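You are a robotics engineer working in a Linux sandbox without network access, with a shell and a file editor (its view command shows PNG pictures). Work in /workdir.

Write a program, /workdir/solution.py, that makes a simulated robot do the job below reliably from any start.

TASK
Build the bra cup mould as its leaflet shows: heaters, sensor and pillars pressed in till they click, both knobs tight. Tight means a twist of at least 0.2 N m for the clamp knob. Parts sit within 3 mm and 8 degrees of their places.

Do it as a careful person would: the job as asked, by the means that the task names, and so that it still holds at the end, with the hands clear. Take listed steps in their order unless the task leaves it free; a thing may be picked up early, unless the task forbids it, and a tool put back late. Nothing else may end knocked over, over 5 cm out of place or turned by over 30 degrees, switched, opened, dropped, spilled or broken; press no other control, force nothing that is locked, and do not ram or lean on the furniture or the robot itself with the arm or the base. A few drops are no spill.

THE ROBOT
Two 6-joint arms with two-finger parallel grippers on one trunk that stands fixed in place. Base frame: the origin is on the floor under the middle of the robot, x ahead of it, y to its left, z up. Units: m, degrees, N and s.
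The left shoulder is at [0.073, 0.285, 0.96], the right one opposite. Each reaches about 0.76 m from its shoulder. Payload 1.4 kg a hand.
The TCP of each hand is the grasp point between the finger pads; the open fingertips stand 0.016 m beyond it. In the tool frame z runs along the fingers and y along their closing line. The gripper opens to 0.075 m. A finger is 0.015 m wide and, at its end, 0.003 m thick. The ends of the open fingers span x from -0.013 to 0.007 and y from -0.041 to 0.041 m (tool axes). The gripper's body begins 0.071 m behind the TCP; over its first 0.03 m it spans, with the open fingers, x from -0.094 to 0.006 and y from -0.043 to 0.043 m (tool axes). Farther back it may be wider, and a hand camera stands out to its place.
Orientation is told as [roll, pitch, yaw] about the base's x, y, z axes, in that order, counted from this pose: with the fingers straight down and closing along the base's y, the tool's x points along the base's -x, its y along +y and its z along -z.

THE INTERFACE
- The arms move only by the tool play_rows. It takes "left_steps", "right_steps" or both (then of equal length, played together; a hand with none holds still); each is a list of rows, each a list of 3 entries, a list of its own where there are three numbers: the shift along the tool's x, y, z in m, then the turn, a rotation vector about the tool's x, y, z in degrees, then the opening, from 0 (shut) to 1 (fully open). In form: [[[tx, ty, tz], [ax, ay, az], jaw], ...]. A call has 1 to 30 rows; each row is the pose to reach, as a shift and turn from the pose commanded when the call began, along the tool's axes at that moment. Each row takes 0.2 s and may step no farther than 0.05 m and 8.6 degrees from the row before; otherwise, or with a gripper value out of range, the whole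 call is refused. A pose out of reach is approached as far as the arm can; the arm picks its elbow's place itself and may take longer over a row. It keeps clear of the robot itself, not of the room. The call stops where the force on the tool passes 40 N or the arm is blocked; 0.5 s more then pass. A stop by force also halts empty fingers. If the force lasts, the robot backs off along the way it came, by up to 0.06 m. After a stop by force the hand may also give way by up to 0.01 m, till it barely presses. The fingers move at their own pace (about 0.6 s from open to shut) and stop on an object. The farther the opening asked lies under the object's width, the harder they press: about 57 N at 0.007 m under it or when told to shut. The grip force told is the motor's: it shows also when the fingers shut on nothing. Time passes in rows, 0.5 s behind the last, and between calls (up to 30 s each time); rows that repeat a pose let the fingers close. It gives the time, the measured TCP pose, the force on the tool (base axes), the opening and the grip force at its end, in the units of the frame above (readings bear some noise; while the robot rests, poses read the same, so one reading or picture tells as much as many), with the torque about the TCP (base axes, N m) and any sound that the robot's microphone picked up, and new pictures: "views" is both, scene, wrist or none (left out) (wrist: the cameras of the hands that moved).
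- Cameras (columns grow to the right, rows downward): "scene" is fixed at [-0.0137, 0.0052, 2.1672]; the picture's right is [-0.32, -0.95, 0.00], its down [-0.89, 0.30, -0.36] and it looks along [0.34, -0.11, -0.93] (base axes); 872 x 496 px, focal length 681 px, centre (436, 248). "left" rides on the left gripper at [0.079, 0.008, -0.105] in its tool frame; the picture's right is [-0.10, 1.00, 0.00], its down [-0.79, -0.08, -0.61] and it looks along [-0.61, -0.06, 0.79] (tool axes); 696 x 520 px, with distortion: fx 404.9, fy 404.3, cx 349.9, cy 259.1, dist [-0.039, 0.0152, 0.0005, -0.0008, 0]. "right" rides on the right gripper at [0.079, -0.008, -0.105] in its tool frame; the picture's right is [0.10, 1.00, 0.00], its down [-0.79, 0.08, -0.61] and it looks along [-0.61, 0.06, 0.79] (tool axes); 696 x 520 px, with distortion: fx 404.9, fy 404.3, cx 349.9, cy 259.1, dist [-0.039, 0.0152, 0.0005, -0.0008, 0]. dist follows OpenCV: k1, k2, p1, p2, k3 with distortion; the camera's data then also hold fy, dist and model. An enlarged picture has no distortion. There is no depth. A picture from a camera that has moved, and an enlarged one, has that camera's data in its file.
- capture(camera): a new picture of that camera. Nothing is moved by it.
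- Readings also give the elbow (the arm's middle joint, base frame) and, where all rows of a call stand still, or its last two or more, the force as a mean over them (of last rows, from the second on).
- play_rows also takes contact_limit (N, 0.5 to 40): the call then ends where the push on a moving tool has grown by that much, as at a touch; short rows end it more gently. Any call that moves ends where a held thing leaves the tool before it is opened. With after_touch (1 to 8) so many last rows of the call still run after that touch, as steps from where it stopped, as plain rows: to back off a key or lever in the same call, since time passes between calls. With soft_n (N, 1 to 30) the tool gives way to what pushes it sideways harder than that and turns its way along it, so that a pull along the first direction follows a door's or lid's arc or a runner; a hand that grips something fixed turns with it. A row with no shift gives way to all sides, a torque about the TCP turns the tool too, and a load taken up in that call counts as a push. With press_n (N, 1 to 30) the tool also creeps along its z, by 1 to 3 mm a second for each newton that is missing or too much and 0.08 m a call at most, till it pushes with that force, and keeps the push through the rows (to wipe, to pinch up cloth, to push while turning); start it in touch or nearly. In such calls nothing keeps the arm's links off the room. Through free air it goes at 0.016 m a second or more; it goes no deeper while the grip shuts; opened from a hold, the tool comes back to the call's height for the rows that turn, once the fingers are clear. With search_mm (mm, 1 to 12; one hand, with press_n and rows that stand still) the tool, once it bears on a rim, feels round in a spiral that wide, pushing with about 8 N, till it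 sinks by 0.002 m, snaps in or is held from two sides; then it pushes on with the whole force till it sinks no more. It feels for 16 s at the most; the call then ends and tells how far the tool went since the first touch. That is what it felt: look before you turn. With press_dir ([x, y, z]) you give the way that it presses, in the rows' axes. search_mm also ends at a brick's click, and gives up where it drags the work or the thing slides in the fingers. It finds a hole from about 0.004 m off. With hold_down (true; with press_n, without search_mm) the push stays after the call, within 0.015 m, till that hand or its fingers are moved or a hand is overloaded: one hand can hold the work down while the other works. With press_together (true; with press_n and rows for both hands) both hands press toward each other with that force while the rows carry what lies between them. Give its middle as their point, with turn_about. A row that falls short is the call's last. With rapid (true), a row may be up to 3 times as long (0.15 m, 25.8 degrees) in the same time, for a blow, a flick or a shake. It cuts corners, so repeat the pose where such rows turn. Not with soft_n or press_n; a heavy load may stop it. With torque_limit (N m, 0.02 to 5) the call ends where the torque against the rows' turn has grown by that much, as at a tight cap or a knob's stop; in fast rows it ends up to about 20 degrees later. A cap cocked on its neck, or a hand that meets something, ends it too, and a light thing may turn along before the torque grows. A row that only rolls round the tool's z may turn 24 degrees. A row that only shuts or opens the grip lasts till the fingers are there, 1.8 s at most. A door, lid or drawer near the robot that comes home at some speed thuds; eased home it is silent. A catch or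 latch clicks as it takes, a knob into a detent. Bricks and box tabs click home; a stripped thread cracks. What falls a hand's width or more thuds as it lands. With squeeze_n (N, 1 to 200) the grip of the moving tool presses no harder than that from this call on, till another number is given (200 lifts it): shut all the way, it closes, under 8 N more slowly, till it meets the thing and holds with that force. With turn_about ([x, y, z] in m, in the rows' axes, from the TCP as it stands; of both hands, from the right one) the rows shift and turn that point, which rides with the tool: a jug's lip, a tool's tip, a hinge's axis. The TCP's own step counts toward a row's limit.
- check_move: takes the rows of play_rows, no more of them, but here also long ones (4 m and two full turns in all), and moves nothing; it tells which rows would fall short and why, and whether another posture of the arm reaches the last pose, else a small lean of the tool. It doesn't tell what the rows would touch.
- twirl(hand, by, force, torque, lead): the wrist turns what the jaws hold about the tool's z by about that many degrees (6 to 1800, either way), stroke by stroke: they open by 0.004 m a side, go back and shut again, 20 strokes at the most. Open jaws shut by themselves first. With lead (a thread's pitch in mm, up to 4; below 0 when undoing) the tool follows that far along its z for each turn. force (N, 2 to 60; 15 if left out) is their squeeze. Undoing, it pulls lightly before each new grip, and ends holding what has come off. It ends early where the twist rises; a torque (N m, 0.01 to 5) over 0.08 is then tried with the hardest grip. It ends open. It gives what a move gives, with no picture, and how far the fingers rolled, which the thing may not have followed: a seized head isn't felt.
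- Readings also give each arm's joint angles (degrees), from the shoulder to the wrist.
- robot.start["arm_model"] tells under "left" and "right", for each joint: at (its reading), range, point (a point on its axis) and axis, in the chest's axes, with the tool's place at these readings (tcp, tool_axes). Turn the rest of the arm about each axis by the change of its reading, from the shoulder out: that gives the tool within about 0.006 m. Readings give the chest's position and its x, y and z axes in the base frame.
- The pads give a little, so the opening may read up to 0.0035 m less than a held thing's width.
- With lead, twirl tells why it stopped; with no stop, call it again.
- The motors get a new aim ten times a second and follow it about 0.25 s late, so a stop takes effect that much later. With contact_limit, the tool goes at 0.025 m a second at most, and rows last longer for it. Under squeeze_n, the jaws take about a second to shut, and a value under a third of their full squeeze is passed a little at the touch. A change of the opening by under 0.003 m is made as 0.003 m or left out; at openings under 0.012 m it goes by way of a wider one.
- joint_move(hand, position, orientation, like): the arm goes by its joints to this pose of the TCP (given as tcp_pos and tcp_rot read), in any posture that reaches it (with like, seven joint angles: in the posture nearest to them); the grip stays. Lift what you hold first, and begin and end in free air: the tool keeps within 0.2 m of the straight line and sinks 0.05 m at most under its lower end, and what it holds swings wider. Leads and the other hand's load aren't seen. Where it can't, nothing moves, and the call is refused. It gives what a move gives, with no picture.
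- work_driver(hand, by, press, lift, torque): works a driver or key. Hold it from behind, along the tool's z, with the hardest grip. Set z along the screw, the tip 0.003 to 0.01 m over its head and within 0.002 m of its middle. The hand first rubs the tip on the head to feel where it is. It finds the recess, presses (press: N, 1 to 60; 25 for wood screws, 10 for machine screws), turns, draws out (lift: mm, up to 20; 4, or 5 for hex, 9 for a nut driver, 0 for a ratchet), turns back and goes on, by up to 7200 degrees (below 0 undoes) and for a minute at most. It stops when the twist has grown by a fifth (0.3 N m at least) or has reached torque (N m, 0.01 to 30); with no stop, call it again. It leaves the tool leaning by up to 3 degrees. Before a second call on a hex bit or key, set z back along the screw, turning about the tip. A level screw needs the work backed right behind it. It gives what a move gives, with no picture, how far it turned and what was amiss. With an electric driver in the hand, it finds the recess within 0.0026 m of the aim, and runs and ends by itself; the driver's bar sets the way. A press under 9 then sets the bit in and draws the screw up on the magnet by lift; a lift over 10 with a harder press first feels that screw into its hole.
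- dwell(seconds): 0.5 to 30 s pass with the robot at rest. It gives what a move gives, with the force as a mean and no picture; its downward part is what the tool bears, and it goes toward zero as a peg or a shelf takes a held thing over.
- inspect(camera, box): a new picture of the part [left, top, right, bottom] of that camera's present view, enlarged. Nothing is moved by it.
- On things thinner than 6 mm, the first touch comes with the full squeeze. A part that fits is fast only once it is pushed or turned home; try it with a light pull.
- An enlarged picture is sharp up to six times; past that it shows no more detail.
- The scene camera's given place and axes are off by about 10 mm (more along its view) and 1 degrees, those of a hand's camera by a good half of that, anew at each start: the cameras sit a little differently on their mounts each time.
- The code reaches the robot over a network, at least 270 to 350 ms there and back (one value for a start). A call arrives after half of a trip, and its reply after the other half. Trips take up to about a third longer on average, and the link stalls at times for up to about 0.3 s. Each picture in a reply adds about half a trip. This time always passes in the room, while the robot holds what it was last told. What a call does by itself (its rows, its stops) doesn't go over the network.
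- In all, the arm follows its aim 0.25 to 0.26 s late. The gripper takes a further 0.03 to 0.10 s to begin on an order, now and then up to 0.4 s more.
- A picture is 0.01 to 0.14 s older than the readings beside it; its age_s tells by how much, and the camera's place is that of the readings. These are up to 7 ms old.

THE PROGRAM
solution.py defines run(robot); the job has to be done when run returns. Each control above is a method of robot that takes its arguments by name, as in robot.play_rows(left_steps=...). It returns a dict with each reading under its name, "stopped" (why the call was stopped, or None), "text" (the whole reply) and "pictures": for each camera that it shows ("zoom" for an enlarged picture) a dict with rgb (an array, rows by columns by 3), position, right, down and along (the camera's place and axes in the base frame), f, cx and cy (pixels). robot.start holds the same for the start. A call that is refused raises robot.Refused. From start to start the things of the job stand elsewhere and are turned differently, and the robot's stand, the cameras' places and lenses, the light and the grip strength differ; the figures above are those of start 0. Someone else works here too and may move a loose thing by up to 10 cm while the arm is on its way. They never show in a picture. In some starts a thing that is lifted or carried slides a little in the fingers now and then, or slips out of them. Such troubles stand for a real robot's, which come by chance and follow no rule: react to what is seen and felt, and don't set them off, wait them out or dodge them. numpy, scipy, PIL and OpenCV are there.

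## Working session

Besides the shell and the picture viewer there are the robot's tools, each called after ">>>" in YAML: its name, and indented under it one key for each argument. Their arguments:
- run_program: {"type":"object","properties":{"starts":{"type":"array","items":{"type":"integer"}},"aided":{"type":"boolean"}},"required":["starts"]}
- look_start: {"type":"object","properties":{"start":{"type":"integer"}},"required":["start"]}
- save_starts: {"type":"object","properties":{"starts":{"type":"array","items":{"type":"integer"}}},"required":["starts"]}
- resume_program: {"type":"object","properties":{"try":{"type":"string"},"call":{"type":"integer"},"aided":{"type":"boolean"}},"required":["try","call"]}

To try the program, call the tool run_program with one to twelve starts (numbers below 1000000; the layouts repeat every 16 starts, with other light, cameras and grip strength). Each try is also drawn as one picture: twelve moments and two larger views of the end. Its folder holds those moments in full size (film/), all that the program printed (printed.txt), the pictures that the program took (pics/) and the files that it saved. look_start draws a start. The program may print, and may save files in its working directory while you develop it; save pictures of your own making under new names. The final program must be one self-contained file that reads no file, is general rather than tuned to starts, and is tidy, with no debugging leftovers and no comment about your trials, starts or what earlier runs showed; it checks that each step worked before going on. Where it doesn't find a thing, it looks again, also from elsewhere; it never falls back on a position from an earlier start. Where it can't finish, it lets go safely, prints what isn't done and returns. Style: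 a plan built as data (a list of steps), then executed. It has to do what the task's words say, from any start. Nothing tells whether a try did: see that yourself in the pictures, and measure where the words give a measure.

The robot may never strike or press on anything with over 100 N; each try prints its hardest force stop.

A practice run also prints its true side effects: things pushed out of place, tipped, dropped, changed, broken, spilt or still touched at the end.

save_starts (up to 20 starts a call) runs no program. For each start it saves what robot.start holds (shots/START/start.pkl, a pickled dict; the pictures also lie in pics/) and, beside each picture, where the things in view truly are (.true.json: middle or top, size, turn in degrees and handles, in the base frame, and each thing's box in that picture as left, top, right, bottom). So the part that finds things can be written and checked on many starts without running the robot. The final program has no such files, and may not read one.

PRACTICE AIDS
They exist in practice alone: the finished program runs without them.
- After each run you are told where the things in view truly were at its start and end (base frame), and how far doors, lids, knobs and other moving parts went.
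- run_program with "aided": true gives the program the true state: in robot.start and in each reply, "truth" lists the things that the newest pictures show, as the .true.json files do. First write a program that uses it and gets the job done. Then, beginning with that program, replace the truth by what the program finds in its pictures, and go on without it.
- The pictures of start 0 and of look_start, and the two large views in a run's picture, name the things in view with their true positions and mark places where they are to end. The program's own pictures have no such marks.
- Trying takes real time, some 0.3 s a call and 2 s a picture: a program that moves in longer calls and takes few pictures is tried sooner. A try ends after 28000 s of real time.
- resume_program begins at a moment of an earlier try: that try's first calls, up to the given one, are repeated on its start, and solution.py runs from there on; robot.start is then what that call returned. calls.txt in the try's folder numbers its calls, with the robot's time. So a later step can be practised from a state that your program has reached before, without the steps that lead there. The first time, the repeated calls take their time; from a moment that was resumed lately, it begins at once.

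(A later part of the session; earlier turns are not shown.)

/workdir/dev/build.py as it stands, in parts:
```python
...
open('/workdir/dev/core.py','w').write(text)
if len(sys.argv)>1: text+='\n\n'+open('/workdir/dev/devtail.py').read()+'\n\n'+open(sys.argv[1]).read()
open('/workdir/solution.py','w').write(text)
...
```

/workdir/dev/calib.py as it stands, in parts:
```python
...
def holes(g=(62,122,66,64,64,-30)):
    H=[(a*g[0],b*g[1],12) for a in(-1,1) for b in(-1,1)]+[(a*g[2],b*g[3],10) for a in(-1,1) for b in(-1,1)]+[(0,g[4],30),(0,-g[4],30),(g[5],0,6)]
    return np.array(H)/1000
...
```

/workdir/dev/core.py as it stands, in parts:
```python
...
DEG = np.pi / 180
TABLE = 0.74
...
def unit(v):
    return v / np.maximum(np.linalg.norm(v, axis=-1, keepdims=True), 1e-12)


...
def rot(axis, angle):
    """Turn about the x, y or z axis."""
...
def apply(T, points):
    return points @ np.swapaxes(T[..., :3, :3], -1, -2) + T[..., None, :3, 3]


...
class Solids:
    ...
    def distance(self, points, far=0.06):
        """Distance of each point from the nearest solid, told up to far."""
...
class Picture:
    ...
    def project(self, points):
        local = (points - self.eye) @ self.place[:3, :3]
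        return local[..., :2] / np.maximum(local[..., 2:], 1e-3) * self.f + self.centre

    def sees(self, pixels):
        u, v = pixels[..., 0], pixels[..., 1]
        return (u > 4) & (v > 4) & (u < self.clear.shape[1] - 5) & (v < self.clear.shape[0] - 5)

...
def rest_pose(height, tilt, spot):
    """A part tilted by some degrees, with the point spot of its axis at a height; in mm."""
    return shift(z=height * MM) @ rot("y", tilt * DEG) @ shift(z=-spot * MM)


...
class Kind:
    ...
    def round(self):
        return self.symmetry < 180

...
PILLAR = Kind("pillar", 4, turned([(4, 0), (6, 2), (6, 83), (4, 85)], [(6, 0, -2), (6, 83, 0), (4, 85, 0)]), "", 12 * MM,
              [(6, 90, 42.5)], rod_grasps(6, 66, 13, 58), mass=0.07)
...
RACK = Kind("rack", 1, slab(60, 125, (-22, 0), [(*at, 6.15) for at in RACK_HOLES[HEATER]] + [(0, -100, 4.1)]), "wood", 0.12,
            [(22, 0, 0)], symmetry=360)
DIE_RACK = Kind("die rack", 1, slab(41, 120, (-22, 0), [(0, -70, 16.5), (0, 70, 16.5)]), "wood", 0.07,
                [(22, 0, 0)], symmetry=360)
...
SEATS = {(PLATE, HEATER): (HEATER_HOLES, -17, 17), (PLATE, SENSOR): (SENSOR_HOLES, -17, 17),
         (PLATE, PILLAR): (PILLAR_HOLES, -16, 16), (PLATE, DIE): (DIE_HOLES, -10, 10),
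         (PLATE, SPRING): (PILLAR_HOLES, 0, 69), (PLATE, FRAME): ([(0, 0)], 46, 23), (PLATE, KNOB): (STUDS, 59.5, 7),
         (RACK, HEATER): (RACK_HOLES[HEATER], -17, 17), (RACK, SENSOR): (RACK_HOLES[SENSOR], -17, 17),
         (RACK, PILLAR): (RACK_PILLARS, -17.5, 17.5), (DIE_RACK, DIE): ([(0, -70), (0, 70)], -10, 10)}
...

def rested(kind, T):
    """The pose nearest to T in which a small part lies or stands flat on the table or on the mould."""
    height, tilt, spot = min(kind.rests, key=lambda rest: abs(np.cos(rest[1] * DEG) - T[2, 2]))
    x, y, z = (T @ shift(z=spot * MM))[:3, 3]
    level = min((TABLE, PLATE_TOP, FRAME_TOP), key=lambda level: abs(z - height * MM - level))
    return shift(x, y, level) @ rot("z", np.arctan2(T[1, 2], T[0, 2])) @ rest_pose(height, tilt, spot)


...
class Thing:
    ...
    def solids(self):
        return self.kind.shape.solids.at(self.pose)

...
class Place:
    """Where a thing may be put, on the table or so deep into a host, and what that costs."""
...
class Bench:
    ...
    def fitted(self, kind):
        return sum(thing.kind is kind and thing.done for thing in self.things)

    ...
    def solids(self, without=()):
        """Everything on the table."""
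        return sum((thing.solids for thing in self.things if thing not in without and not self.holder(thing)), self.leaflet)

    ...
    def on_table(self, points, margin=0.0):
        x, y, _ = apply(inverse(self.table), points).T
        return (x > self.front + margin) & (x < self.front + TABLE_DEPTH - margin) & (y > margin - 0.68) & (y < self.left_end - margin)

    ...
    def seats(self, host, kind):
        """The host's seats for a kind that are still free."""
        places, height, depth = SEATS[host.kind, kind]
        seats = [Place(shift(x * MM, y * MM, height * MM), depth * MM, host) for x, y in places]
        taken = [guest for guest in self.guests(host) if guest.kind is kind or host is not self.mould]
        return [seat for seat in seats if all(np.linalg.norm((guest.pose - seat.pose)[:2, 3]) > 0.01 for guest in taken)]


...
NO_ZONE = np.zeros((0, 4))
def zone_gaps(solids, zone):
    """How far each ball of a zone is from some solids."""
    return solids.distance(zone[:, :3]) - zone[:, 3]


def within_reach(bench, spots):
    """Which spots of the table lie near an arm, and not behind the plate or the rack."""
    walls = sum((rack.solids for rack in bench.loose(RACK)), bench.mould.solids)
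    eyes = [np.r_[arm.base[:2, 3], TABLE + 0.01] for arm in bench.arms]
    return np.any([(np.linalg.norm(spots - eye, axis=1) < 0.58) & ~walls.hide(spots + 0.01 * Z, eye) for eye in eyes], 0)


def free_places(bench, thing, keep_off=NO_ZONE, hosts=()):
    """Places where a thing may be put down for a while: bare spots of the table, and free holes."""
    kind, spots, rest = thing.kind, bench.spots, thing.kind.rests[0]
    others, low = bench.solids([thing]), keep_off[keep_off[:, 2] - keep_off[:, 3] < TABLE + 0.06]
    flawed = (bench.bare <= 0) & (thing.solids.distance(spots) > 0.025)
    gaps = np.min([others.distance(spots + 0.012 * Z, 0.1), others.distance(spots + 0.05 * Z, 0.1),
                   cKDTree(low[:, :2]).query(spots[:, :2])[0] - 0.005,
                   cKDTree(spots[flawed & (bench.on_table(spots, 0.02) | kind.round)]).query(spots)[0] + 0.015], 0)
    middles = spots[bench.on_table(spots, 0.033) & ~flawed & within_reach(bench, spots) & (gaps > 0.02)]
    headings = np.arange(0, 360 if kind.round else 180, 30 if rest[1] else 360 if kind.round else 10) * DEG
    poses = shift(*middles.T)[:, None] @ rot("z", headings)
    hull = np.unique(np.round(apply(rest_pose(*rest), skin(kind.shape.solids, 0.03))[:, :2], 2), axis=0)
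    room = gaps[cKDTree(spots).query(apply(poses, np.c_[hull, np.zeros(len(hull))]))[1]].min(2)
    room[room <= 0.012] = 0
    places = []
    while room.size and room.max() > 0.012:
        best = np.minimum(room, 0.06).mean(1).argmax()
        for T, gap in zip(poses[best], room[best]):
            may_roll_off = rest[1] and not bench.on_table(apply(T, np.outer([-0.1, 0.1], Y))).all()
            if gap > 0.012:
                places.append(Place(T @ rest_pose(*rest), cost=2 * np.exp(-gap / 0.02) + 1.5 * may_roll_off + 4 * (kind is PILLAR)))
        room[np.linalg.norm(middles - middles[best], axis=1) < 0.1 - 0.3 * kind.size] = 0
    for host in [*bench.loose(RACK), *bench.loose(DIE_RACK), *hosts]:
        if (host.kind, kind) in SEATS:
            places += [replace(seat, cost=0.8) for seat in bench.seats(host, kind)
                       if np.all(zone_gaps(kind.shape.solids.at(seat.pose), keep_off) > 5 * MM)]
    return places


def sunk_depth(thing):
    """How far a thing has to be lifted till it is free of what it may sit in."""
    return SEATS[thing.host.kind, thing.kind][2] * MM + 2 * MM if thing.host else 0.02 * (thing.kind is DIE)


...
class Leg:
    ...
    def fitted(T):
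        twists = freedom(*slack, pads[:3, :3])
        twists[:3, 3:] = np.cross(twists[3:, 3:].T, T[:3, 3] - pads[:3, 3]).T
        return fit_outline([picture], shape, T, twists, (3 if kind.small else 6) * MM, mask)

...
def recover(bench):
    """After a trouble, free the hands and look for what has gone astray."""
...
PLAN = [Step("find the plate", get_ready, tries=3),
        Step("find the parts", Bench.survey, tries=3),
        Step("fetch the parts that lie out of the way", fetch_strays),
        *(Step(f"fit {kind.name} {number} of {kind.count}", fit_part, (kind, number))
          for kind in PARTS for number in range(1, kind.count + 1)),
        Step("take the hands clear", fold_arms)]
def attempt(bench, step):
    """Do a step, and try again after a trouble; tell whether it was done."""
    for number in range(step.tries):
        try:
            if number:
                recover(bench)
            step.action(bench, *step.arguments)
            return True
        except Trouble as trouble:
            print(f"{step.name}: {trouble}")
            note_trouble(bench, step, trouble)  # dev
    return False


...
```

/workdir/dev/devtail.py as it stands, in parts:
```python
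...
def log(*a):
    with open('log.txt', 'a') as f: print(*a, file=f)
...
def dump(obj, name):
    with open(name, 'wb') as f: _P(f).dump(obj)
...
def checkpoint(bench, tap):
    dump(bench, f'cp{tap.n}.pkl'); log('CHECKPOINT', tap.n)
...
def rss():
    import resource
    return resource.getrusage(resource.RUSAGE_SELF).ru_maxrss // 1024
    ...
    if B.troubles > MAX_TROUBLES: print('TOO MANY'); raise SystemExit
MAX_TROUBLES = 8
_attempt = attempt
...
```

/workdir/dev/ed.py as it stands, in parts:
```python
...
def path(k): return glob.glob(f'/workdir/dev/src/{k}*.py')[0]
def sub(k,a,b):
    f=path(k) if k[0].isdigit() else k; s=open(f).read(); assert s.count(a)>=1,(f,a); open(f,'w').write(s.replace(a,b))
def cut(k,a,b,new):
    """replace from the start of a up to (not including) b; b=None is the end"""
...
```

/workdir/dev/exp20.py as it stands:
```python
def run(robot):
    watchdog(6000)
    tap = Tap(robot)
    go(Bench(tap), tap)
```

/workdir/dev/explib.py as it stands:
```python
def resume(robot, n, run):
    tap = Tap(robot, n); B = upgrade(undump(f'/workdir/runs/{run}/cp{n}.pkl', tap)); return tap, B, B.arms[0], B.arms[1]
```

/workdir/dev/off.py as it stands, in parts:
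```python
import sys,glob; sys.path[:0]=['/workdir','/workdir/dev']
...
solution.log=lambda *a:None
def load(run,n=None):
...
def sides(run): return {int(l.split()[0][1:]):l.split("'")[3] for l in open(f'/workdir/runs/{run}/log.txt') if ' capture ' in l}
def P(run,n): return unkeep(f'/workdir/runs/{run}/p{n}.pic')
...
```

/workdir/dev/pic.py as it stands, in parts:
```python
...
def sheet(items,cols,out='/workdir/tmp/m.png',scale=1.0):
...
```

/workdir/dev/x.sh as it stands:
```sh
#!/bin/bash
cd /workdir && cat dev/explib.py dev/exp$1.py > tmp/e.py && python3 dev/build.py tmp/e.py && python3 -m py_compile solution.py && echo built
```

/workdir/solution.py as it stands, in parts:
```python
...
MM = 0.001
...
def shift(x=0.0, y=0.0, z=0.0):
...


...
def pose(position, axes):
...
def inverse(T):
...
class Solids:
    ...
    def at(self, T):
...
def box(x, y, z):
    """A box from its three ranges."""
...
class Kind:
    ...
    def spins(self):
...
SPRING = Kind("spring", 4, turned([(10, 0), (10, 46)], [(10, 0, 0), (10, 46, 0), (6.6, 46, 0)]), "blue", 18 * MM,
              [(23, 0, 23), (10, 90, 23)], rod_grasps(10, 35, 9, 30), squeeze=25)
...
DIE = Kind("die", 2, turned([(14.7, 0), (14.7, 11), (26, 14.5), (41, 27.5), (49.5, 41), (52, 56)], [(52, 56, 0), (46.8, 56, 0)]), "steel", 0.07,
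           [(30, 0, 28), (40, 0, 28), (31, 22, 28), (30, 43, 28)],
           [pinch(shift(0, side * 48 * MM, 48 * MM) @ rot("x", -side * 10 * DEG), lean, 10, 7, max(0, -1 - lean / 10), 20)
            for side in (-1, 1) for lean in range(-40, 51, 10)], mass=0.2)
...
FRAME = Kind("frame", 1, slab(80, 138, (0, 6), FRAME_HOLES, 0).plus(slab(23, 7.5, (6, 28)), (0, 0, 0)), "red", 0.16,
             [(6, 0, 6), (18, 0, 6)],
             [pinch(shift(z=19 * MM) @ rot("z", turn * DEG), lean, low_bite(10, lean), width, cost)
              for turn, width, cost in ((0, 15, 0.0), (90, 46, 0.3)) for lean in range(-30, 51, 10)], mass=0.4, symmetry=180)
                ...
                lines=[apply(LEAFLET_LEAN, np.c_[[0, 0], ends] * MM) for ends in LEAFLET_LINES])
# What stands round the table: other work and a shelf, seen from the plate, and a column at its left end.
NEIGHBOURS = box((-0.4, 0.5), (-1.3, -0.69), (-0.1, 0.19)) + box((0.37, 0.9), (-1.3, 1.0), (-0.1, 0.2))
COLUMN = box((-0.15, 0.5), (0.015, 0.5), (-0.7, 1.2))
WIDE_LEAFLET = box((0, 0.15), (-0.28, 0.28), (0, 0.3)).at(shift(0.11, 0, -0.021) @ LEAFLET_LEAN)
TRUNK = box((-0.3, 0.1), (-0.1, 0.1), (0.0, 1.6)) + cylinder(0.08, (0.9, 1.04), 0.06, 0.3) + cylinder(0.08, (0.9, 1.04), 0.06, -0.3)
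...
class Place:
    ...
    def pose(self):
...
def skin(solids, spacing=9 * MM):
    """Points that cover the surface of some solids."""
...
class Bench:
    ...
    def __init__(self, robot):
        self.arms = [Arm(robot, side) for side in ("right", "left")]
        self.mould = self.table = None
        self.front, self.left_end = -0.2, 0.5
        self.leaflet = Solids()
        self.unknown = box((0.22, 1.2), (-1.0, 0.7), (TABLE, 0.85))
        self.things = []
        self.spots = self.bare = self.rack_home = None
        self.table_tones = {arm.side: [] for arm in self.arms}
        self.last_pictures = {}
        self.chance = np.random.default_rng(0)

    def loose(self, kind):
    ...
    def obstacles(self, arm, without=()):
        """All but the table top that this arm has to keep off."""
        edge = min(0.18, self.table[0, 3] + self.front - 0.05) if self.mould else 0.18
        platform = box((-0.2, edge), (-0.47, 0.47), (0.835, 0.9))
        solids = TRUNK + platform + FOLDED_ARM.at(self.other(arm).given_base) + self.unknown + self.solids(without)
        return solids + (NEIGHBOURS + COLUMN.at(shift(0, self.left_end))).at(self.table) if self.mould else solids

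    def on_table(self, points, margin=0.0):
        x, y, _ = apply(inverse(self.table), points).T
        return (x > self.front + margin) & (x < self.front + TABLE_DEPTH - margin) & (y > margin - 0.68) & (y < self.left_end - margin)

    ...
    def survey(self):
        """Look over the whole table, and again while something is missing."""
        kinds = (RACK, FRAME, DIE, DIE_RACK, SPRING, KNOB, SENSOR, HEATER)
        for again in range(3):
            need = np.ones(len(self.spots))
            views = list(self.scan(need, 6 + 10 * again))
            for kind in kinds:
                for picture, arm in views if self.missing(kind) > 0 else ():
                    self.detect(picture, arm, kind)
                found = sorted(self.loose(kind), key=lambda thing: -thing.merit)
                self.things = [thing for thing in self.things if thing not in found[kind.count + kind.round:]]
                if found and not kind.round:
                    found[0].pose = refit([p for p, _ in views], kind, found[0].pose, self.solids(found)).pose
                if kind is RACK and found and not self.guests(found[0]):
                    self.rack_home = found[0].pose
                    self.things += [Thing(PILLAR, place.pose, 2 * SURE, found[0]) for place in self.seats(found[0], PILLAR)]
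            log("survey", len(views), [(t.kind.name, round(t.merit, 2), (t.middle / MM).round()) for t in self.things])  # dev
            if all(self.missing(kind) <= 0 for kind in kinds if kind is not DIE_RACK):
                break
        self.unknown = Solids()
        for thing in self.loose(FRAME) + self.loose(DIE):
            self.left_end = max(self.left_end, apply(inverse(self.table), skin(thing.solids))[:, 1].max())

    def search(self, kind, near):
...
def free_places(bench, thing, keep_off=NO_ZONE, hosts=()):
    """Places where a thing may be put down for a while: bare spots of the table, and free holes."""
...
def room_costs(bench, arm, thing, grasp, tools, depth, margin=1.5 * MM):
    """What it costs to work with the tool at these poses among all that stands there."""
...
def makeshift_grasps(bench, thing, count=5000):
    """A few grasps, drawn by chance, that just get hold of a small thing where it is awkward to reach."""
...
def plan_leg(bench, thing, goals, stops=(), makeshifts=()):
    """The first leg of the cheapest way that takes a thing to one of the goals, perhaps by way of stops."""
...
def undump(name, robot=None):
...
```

View /workdir/tmp/m.png

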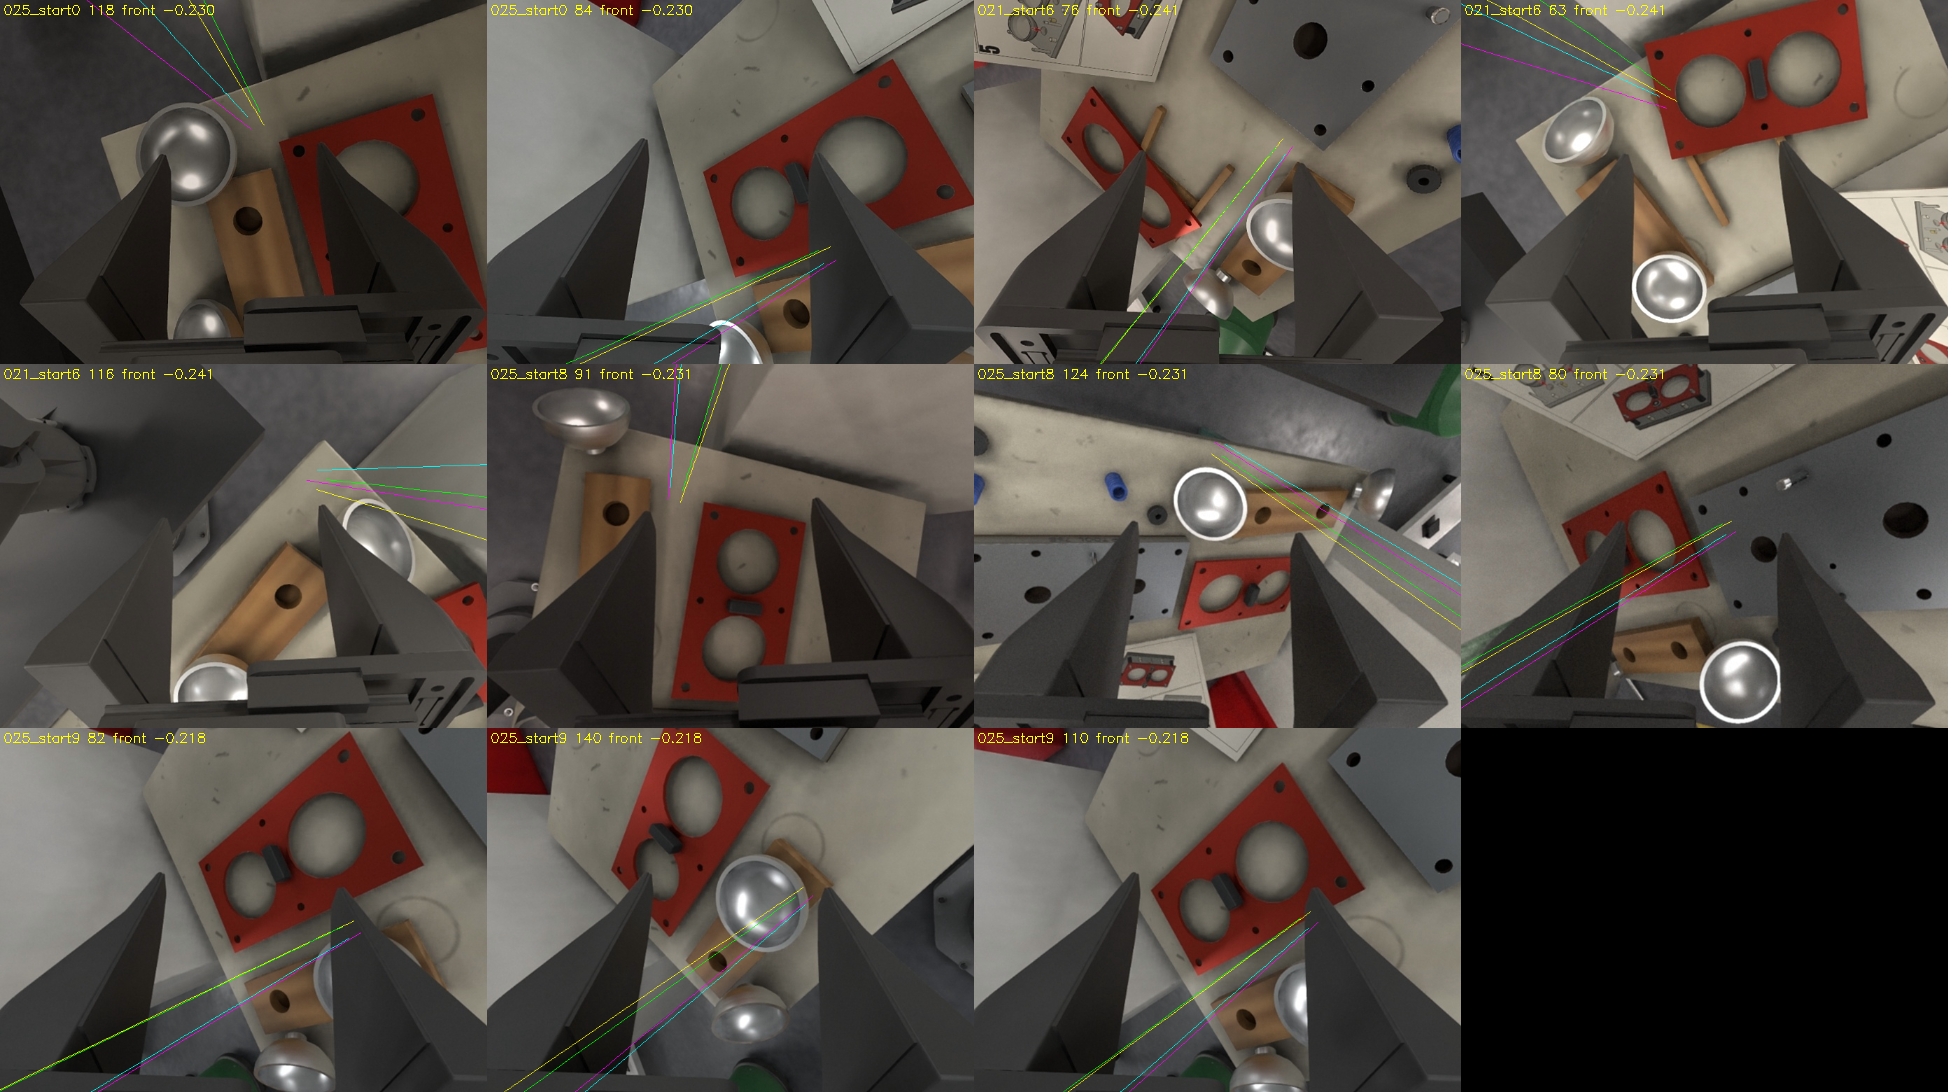

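```bash
cd /workdir; cat > tmp/col3.py <<'E'
import sys; sys.path[:0]=['/workdir/dev']
from off import *
ims=[]
for run,n in (('025_start0',122),('021_start2',125),('021_start3',121),('025_start4',114),('025_start5',175),('021_start6',117),('025_start8',158),('025_start9',158)):
    B=load(run,n); sd=sides(run)
    xs,ys=np.arange(-.2,.1,.004),np.arange(.48,.7,.004); S=np.zeros((len(ys),len(xs))); N=S.copy()
    X_,Y_,Z_=np.meshgrid(xs,ys,np.linspace(-.02,.35,24))
    pts=apply(B.table,np.stack([X_,Y_,Z_],-1).reshape(-1,3))
    for k,s in sd.items():
        if k<60 or k>n: continue
        try: p=P(run,k)
        except Exception: continue
        px=p.project(pts); ok=p.sees(px)&((pts-p.eye)@p.place[:3,2]>.05)
        if ok.sum()<100: continue
        i=np.flatnonzero(ok); u=px[i].round().astype(int); i=i[p.clear[u[:,1],u[:,0]]>0]
        d=unit(p.project(pts[i]+1e-3*Z)-px[i])[:,::-1]*[1,-1]
        g=cv2.GaussianBlur(p.tone.mean(2),(0,0),1.2)
        f=lambda q:g[np.clip(q[:,1].round().astype(int),0,519),np.clip(q[:,0].round().astype(int),0,695)]
        e=np.zeros(len(pts)); e[i]=f(px[i]+2.5*d)-f(px[i]-2.5*d); m=np.zeros(len(pts)); m[i]=1
        e=np.clip(e,-.05,.05).reshape(X_.shape); S+=np.abs(e.sum(2)); N+=m.reshape(X_.shape).sum(2)
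    j=np.unravel_index(S.argmax(),S.shape); print(run,'corner',xs[j[1]].round(3),ys[j[0]].round(3),'front',round(B.front,3),'x-front',round(xs[j[1]]-B.front,3))
    ims.append((run,cv2.resize(np.dstack([(S/S.max()*255).astype(np.uint8)]*3),None,fx=5,fy=5)))
sheet(ims,4)
E
python3 tmp/col3.py
```

```text
025_start0 corner -0.088 0.484 front -0.23 x-front 0.142
021_start2 corner -0.14 0.528 front -0.231 x-front 0.091
021_start3 corner -0.012 0.556 front -0.236 x-front 0.224
025_start4 corner -0.016 0.484 front -0.221 x-front 0.205
025_start5 corner -0.008 0.556 front -0.243 x-front 0.235
021_start6 corner -0.008 0.552 front -0.241 x-front 0.233
025_start8 corner -0.02 0.536 front -0.231 x-front 0.211
025_start9 corner -0.004 0.556 front -0.218 x-front 0.214
```

View /workdir/tmp/m.png

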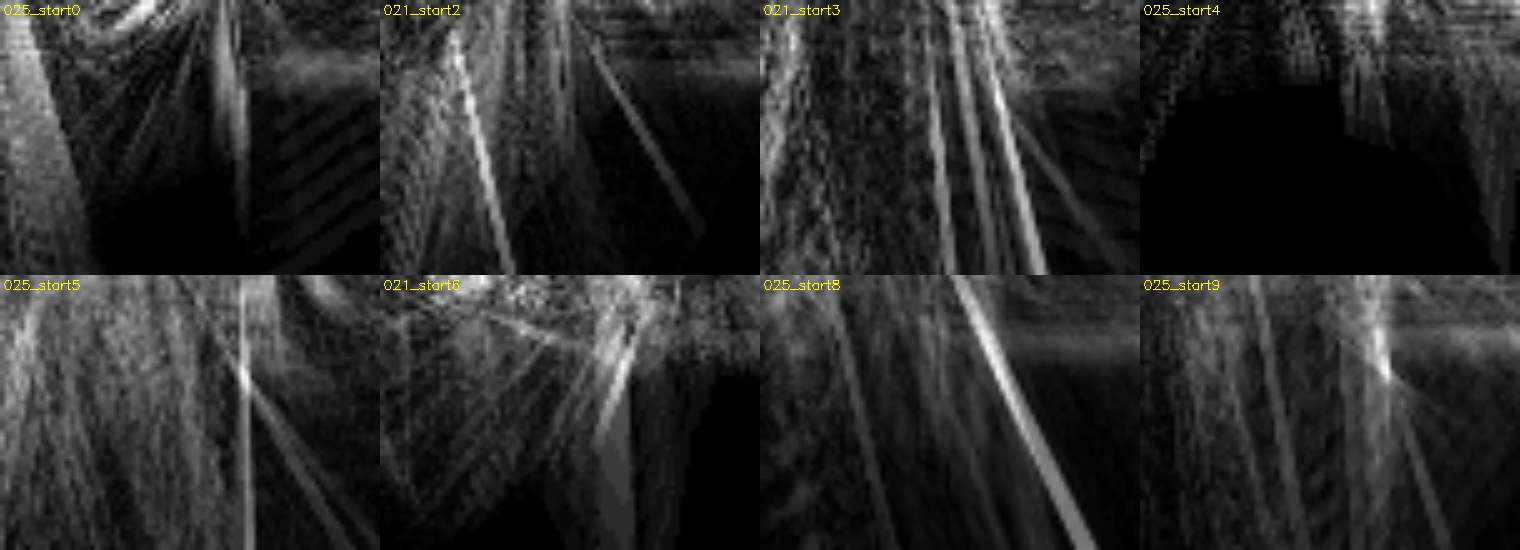

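```bash
cd /workdir; cat dev/ed.py; cat > tmp/e1.py <<'E'
import sys; sys.path[:0]=['/workdir/dev']
from ed import *
sub('40','''# What stands round the table: other work and a shelf, seen from the plate, and a column at its left end.
NEIGHBOURS = box((-0.4, 0.5), (-1.3, -0.69), (-0.1, 0.19)) + box((0.37, 0.9), (-1.3, 1.0), (-0.1, 0.2))
COLUMN = box((-0.15, 0.5), (0.015, 0.5), (-0.7, 1.2))
''','''# What the arms keep off round the table, seen from the plate: other work, a shelf and a column.
NEIGHBOURS = (box((-0.4, 0.5), (-1.3, -0.69), (-0.1, 0.19)) + box((0.37, 0.9), (-1.3, 1.0), (-0.1, 0.2))
              + box((-0.035, 0.6), (0.535, 1.0), (-0.7, 1.2)))
''')
sub('60','self.front, self.left_end = -0.2, 0.5','self.front = -0.2')
sub('60','(NEIGHBOURS + COLUMN.at(shift(0, self.left_end))).at(self.table)','NEIGHBOURS.at(self.table)')
sub('60','(y < self.left_end - margin)','(y < 0.51 - margin)')
sub('60','''        for thing in self.loose(FRAME) + self.loose(DIE):
            self.left_end = max(self.left_end, apply(inverse(self.table), skin(thing.solids))[:, 1].max())
''','')
E
python3 tmp/e1.py; dev/x.sh 20; cat > tmp/d5.py <<'E'
import sys; sys.path[:0]=['/workdir/dev']
from world import *
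import solution as S
print([round(max(apply(inverse(B.table),skin(t.solids))[:,1].max() for t in B.loose(FRAME)+B.loose(DIE)),3) for B in map(bench_of,range(16))])
B=undump('/workdir/tmp/fail5.pkl'); S.log=print
t=B.loose(SPRING)[0]; print(t.pose.round(3))
print([np.isfinite(room_costs(B,a,t,g,t.pose@SPRING.spins@g.pose,0.0,m*MM).min()) for m in (5,1.5) for a in B.arms[:1] for g in SPRING.grasps].count(True))
ms=makeshift_grasps(B,t); print(len(ms),[(round(g.cost,1),g.width.round(3)) for g in ms])
st=free_places(B,t); print(len(st))
print(plan_leg(B,t,st,(),ms))
E
python3 tmp/d5.py | cut -c1-600
```

```text
import glob
def path(k): return glob.glob(f'/workdir/dev/src/{k}*.py')[0]
def sub(k,a,b):
    f=path(k) if k[0].isdigit() else k; s=open(f).read(); assert s.count(a)>=1,(f,a); open(f,'w').write(s.replace(a,b))
def cut(k,a,b,new):
    """replace from the start of a up to (not including) b; b=None is the end"""
    f=path(k) if k[0].isdigit() else k; s=open(f).read(); i=s.index(a); j=s.index(b,i+1) if b else len(s); open(f,'w').write(s[:i]+new+s[j:])
2484 lines
built
[np.float64(0.509), np.float64(0.498), np.float64(0.493), np.float64(0.574), np.float64(0.449), np.float64(0.504), np.float64(0.528), np.float64(0.496), np.float64(0.542), np.float64(0.479), np.float64(0.502), np.float64(0.512), np.float64(0.52), np.float64(0.488), np.float64(0.504), np.float64(0.482)]
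[[-0.   -0.87 -0.49  0.61]
 [ 0.   -0.49  0.87 -0.7 ]
 [-1.    0.    0.    0.75]
 [ 0.    0.    0.    1.  ]]
0
12 [(np.float64(1.8), np.float64(0.027)), (np.float64(1.8), np.float64(0.021)), (np.float64(1.8), np.float64(0.027)), (np.float64(1.5), np.float64(0.022)), (np.float64(2.0), np.float64(0.029)), (np.float64(1.5), np.float64(0.022)), (np.float64(2.0), np.float64(0.022)), (np.float64(1.7), np.float64(0.024)), (np.float64(2.4), np.float64(0.035)), (np.float64(1.8), np.float64(0.02)), (np.float64(2.6), np.float64(0.024)), (np.float64(2.1), np.float64(0.033))]
20
None
```

```bash
cd /workdir; cat > tmp/e2.py <<'E'
import sys; sys.path[:0]=['/workdir/dev']
from ed import *
cut('70','def free_places(','def sunk_depth','''def table_places(bench, thing, rest, keep_off):
    """Bare spots of the table where a thing may rest in a certain way, the roomiest first."""
    kind, spots = thing.kind, bench.spots
    others, low = bench.solids([thing]), keep_off[keep_off[:, 2] - keep_off[:, 3] < TABLE + 0.06]
    flawed = (bench.bare <= 0) & (thing.solids.distance(spots) > 0.025)
    gaps = np.min([others.distance(spots + 0.012 * Z, 0.1), others.distance(spots + 0.05 * Z, 0.1),
                   cKDTree(low[:, :2]).query(spots[:, :2])[0] - 0.005,
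                   cKDTree(spots[flawed & (bench.on_table(spots, 0.02) | kind.round)]).query(spots)[0] + 0.015], 0)
    middles = spots[bench.on_table(spots, 0.033) & ~flawed & within_reach(bench, spots) & (gaps > 0.02)]
    rolls = rest[1] == 90
    headings = np.arange(0, 360 if kind.round else 180, 30 if rolls else 360 if kind.round else 10) * DEG
    poses = shift(*middles.T)[:, None] @ rot("z", headings)
    hull = np.unique(np.round(apply(rest_pose(*rest), skin(kind.shape.solids, 0.03))[:, :2], 2), axis=0)
    room = gaps[cKDTree(spots).query(apply(poses, np.c_[hull, np.zeros(len(hull))]))[1]].min(2)
    room[room <= 0.012] = 0
    while room.size and room.max() > 0.012:
        best = np.minimum(room, 0.06).mean(1).argmax()
        for T, gap in zip(poses[best], room[best]):
            may_roll_off = rolls and not bench.on_table(apply(T, np.outer([-0.1, 0.1], Y))).all()
            if gap > 0.012:
                yield Place(T @ rest_pose(*rest), cost=2 * np.exp(-gap / 0.02) + 1.5 * may_roll_off + 4 * (kind is PILLAR))
        room[np.linalg.norm(middles - middles[best], axis=1) < 0.1 - 0.3 * kind.size] = 0


def free_places(bench, thing, keep_off=NO_ZONE, hosts=()):
    """Places where a thing may be put down for a while: on the table, or in free holes."""
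    kind = thing.kind
    rests = {kind.rests[0], nearest_rest(kind, thing.pose)} if kind.small else kind.rests[:1]
    places = [place for rest in rests for place in table_places(bench, thing, rest, keep_off)]
    for host in [*bench.loose(RACK), *bench.loose(DIE_RACK), *hosts]:
        if (host.kind, kind) in SEATS:
            places += [replace(seat, cost=0.8) for seat in bench.seats(host, kind)
                       if np.all(zone_gaps(kind.shape.solids.at(seat.pose), keep_off) > 5 * MM)]
    return places


''')
sub('45','''def rested(kind, T):
    """The pose nearest to T in which a small part lies or stands flat on the table or on the mould."""
    height, tilt, spot = min(kind.rests, key=lambda rest: abs(np.cos(rest[1] * DEG) - T[2, 2]))
''','''def nearest_rest(kind, T):
    return min(kind.rests, key=lambda rest: abs(np.cos(rest[1] * DEG) - T[2, 2]))


def rested(kind, T):
    """The pose nearest to T in which a small part lies or stands flat on the table or on the mould."""
    height, tilt, spot = nearest_rest(kind, T)
''')
E
python3 tmp/e2.py; dev/x.sh 20; (python3 dev/sim.py 0 1 2 3 4 5 6 7 > tmp/sa.txt 2>&1 &) ; timeout 560 python3 dev/sim.py 8 9 10 11 12 13 14 15 > tmp/sb.txt 2>&1; sleep 10; cat tmp/sa.txt tmp/sb.txt | cut -c1-330
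```

```text
2495 lines
built
0 ok 27 legs 30s DRAG[-28.  16.] pir>t(9) heR>t(9) her>t heR>t(8) seR>t(7) her>P(8) her>p her>P her>t her>P her>t her>P(7) ser>t ser>P frr>P knr>P [24] knr>P [24] 
1 ok 24 legs 18s hel>t(11) hel>P(6) her>t her>P(7) her>t her>P(6) heR>t her>P ser>P pir>p spR>t frl>P knl>P [10] knr>P [24] 
2 ok 24 legs 14s her>r(14) her>P(7) her>t her>P(6) her>t her>P(6) her>t her>P ser>P(6) pir>P(6) pir>P(6) pir>P(6) pir>P(6) knr>t frl>t frr>P knr>P [13] knr>P [24] 
3 ok 25 legs 29s knr>t DRAG[-45.   0.] heR>t(6) her>t her>P(6) her>t(11) her>P(7) heR>t hel>P heR>t(11) her>P ser>t ser>P frl>P knr>P [22] knr>P [24] 
4 ok 23 legs 13s hel>t hel>P(7) her>t her>P(6) her>t hel>P her>t her>P ser>t ser>P(6) pir>P(7) frl>P knr>P [5] knr>P [24] 
5 ok 24 legs 27s her>P(6) her>t her>P(7) her>t hel>P her>t(11) her>P(6) ser>t ser>P spR>t frl>t frr>P knr>P [24] knr>P [24] 
6 ok 22 legs 22s hel>t hel>P her>P(7) hel>t hel>P heR>t(11) her>P seR>t ser>P frl>P knr>P [24] knr>P [24] 
7 ok 23 legs 20s knr>t hel>P her>p her>P her>t her>P(6) heR>t her>P seR>t ser>P frl>P knr>P [24] knr>P [24] 
8 ok 25 legs 25s knl>t her>t hel>P her>P(6) heR>t(13) hel>P pir>t(9) pir>t(8) heR>t(12) her>P(6) sel>P pir>p frl>P knl>P [23] knl>P [24] 
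9 ok 26 legs 19s DRAG[-39. -23.] pir>t(9) heR>t her>p(12) her>P(6) her>t her>P(6) her>P her>t her>P ser>t ser>P(6) pir>P(6) spr>P(7) spR>t frl>t frr>P knr>P [14] knr>P [24] 
10 ok 25 legs 25s her>t her>P her>t(12) her>r her>P heR>t(12) hel>P(6) heR>t(12) her>P(6) ser>t(12) ser>t ser>P frl>P knr>P [24] knr>P [24] 
11 ok 23 legs 17s her>t hel>P her>t her>P(6) heR>t(13) hel>P heR>t her>P ser>t ser>P pir>P(6) frl>P knr>P [19] knr>P [24] 
12 ok 25 legs 25s pir>t(10) DRAG[-45.   0.] heR>t(6) her>t hel>P(6) her>t her>P(6) her>t hel>P her>t her>P ser>t sel>P(6) frl>P knr>P [23] knr>P [24] 
13 ok 22 legs 20s hel>P(7) her>t her>P(6) her>t hel>P her>t her>P seR>t ser>P frl>P knr>P [24] knr>P [24] 
14 ok 22 legs 11s her>t(11) hel>P(6) her>t her>P(6) hel>P her>t her>P ser>P(7) pir>P(7) spR>t frl>P knr>P [5] knr>P [23] 
15 ok 25 legs 41s DRAG[-16. -28.] pir>t(8) seR>t(7) her>t hel>P her>t her>P heR>t hel>P heR>t her>P ser>t ser>P frl>P knr>P [24] knl>P [24] 
```

```bash
cd /workdir; cat > tmp/e3.py <<'E'
import sys; sys.path[:0]=['/workdir/dev']
from ed import *
cut('/workdir/dev/devtail.py','MAX_TROUBLES = 8',None,'''MAX_TROUBLES = 24
def go(B, tap, first=0, last=99, tries=5):
    skip = None
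    for step in PLAN[first:last]:
        if step.action is fit_part and (B.fitted(step.arguments[0]) >= step.arguments[1] or step.arguments[0] is skip): continue
        log('STEP', step.name, tap.n, 'cpu', round(time.process_time()), 'wall', round(time.time() - tap.t0))
        try: ok = attempt(B, replace(step, tries=min(step.tries, tries)))
        except Exception:
            log('CRASH', traceback.format_exc()); print('CRASH', traceback.format_exc()[-300:]); dump(B, f'end{tap.n}.pkl'); ok = False
        if not ok:
            print('FAILED', step.name); log('FAILED', step.name)
            if step.action is not fit_part and step.action is not fetch_strays: return False
            skip = step.arguments[0] if step.arguments else None
            try: recover(B)
            except Exception: log('NO RECOVERY', traceback.format_exc()[-400:])
        checkpoint(B, tap)
    print('END', tap.n, 'cpu', round(time.process_time()), 'MB', rss()); return True
''')
sub('90','''            print(f"{step.name}: {trouble}")
''','''            _print(f"{step.name}: {trouble}")
''') if 0 else None
E
python3 tmp/e3.py; sed -i 's/watchdog(6000)/watchdog(5400)/' dev/exp20.py; dev/x.sh 20
free -m | head -2
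```

```text
2503 lines
built
               total        used        free      shared  buff/cache   available
Mem:            3984         322        3446          13         438        3661
```

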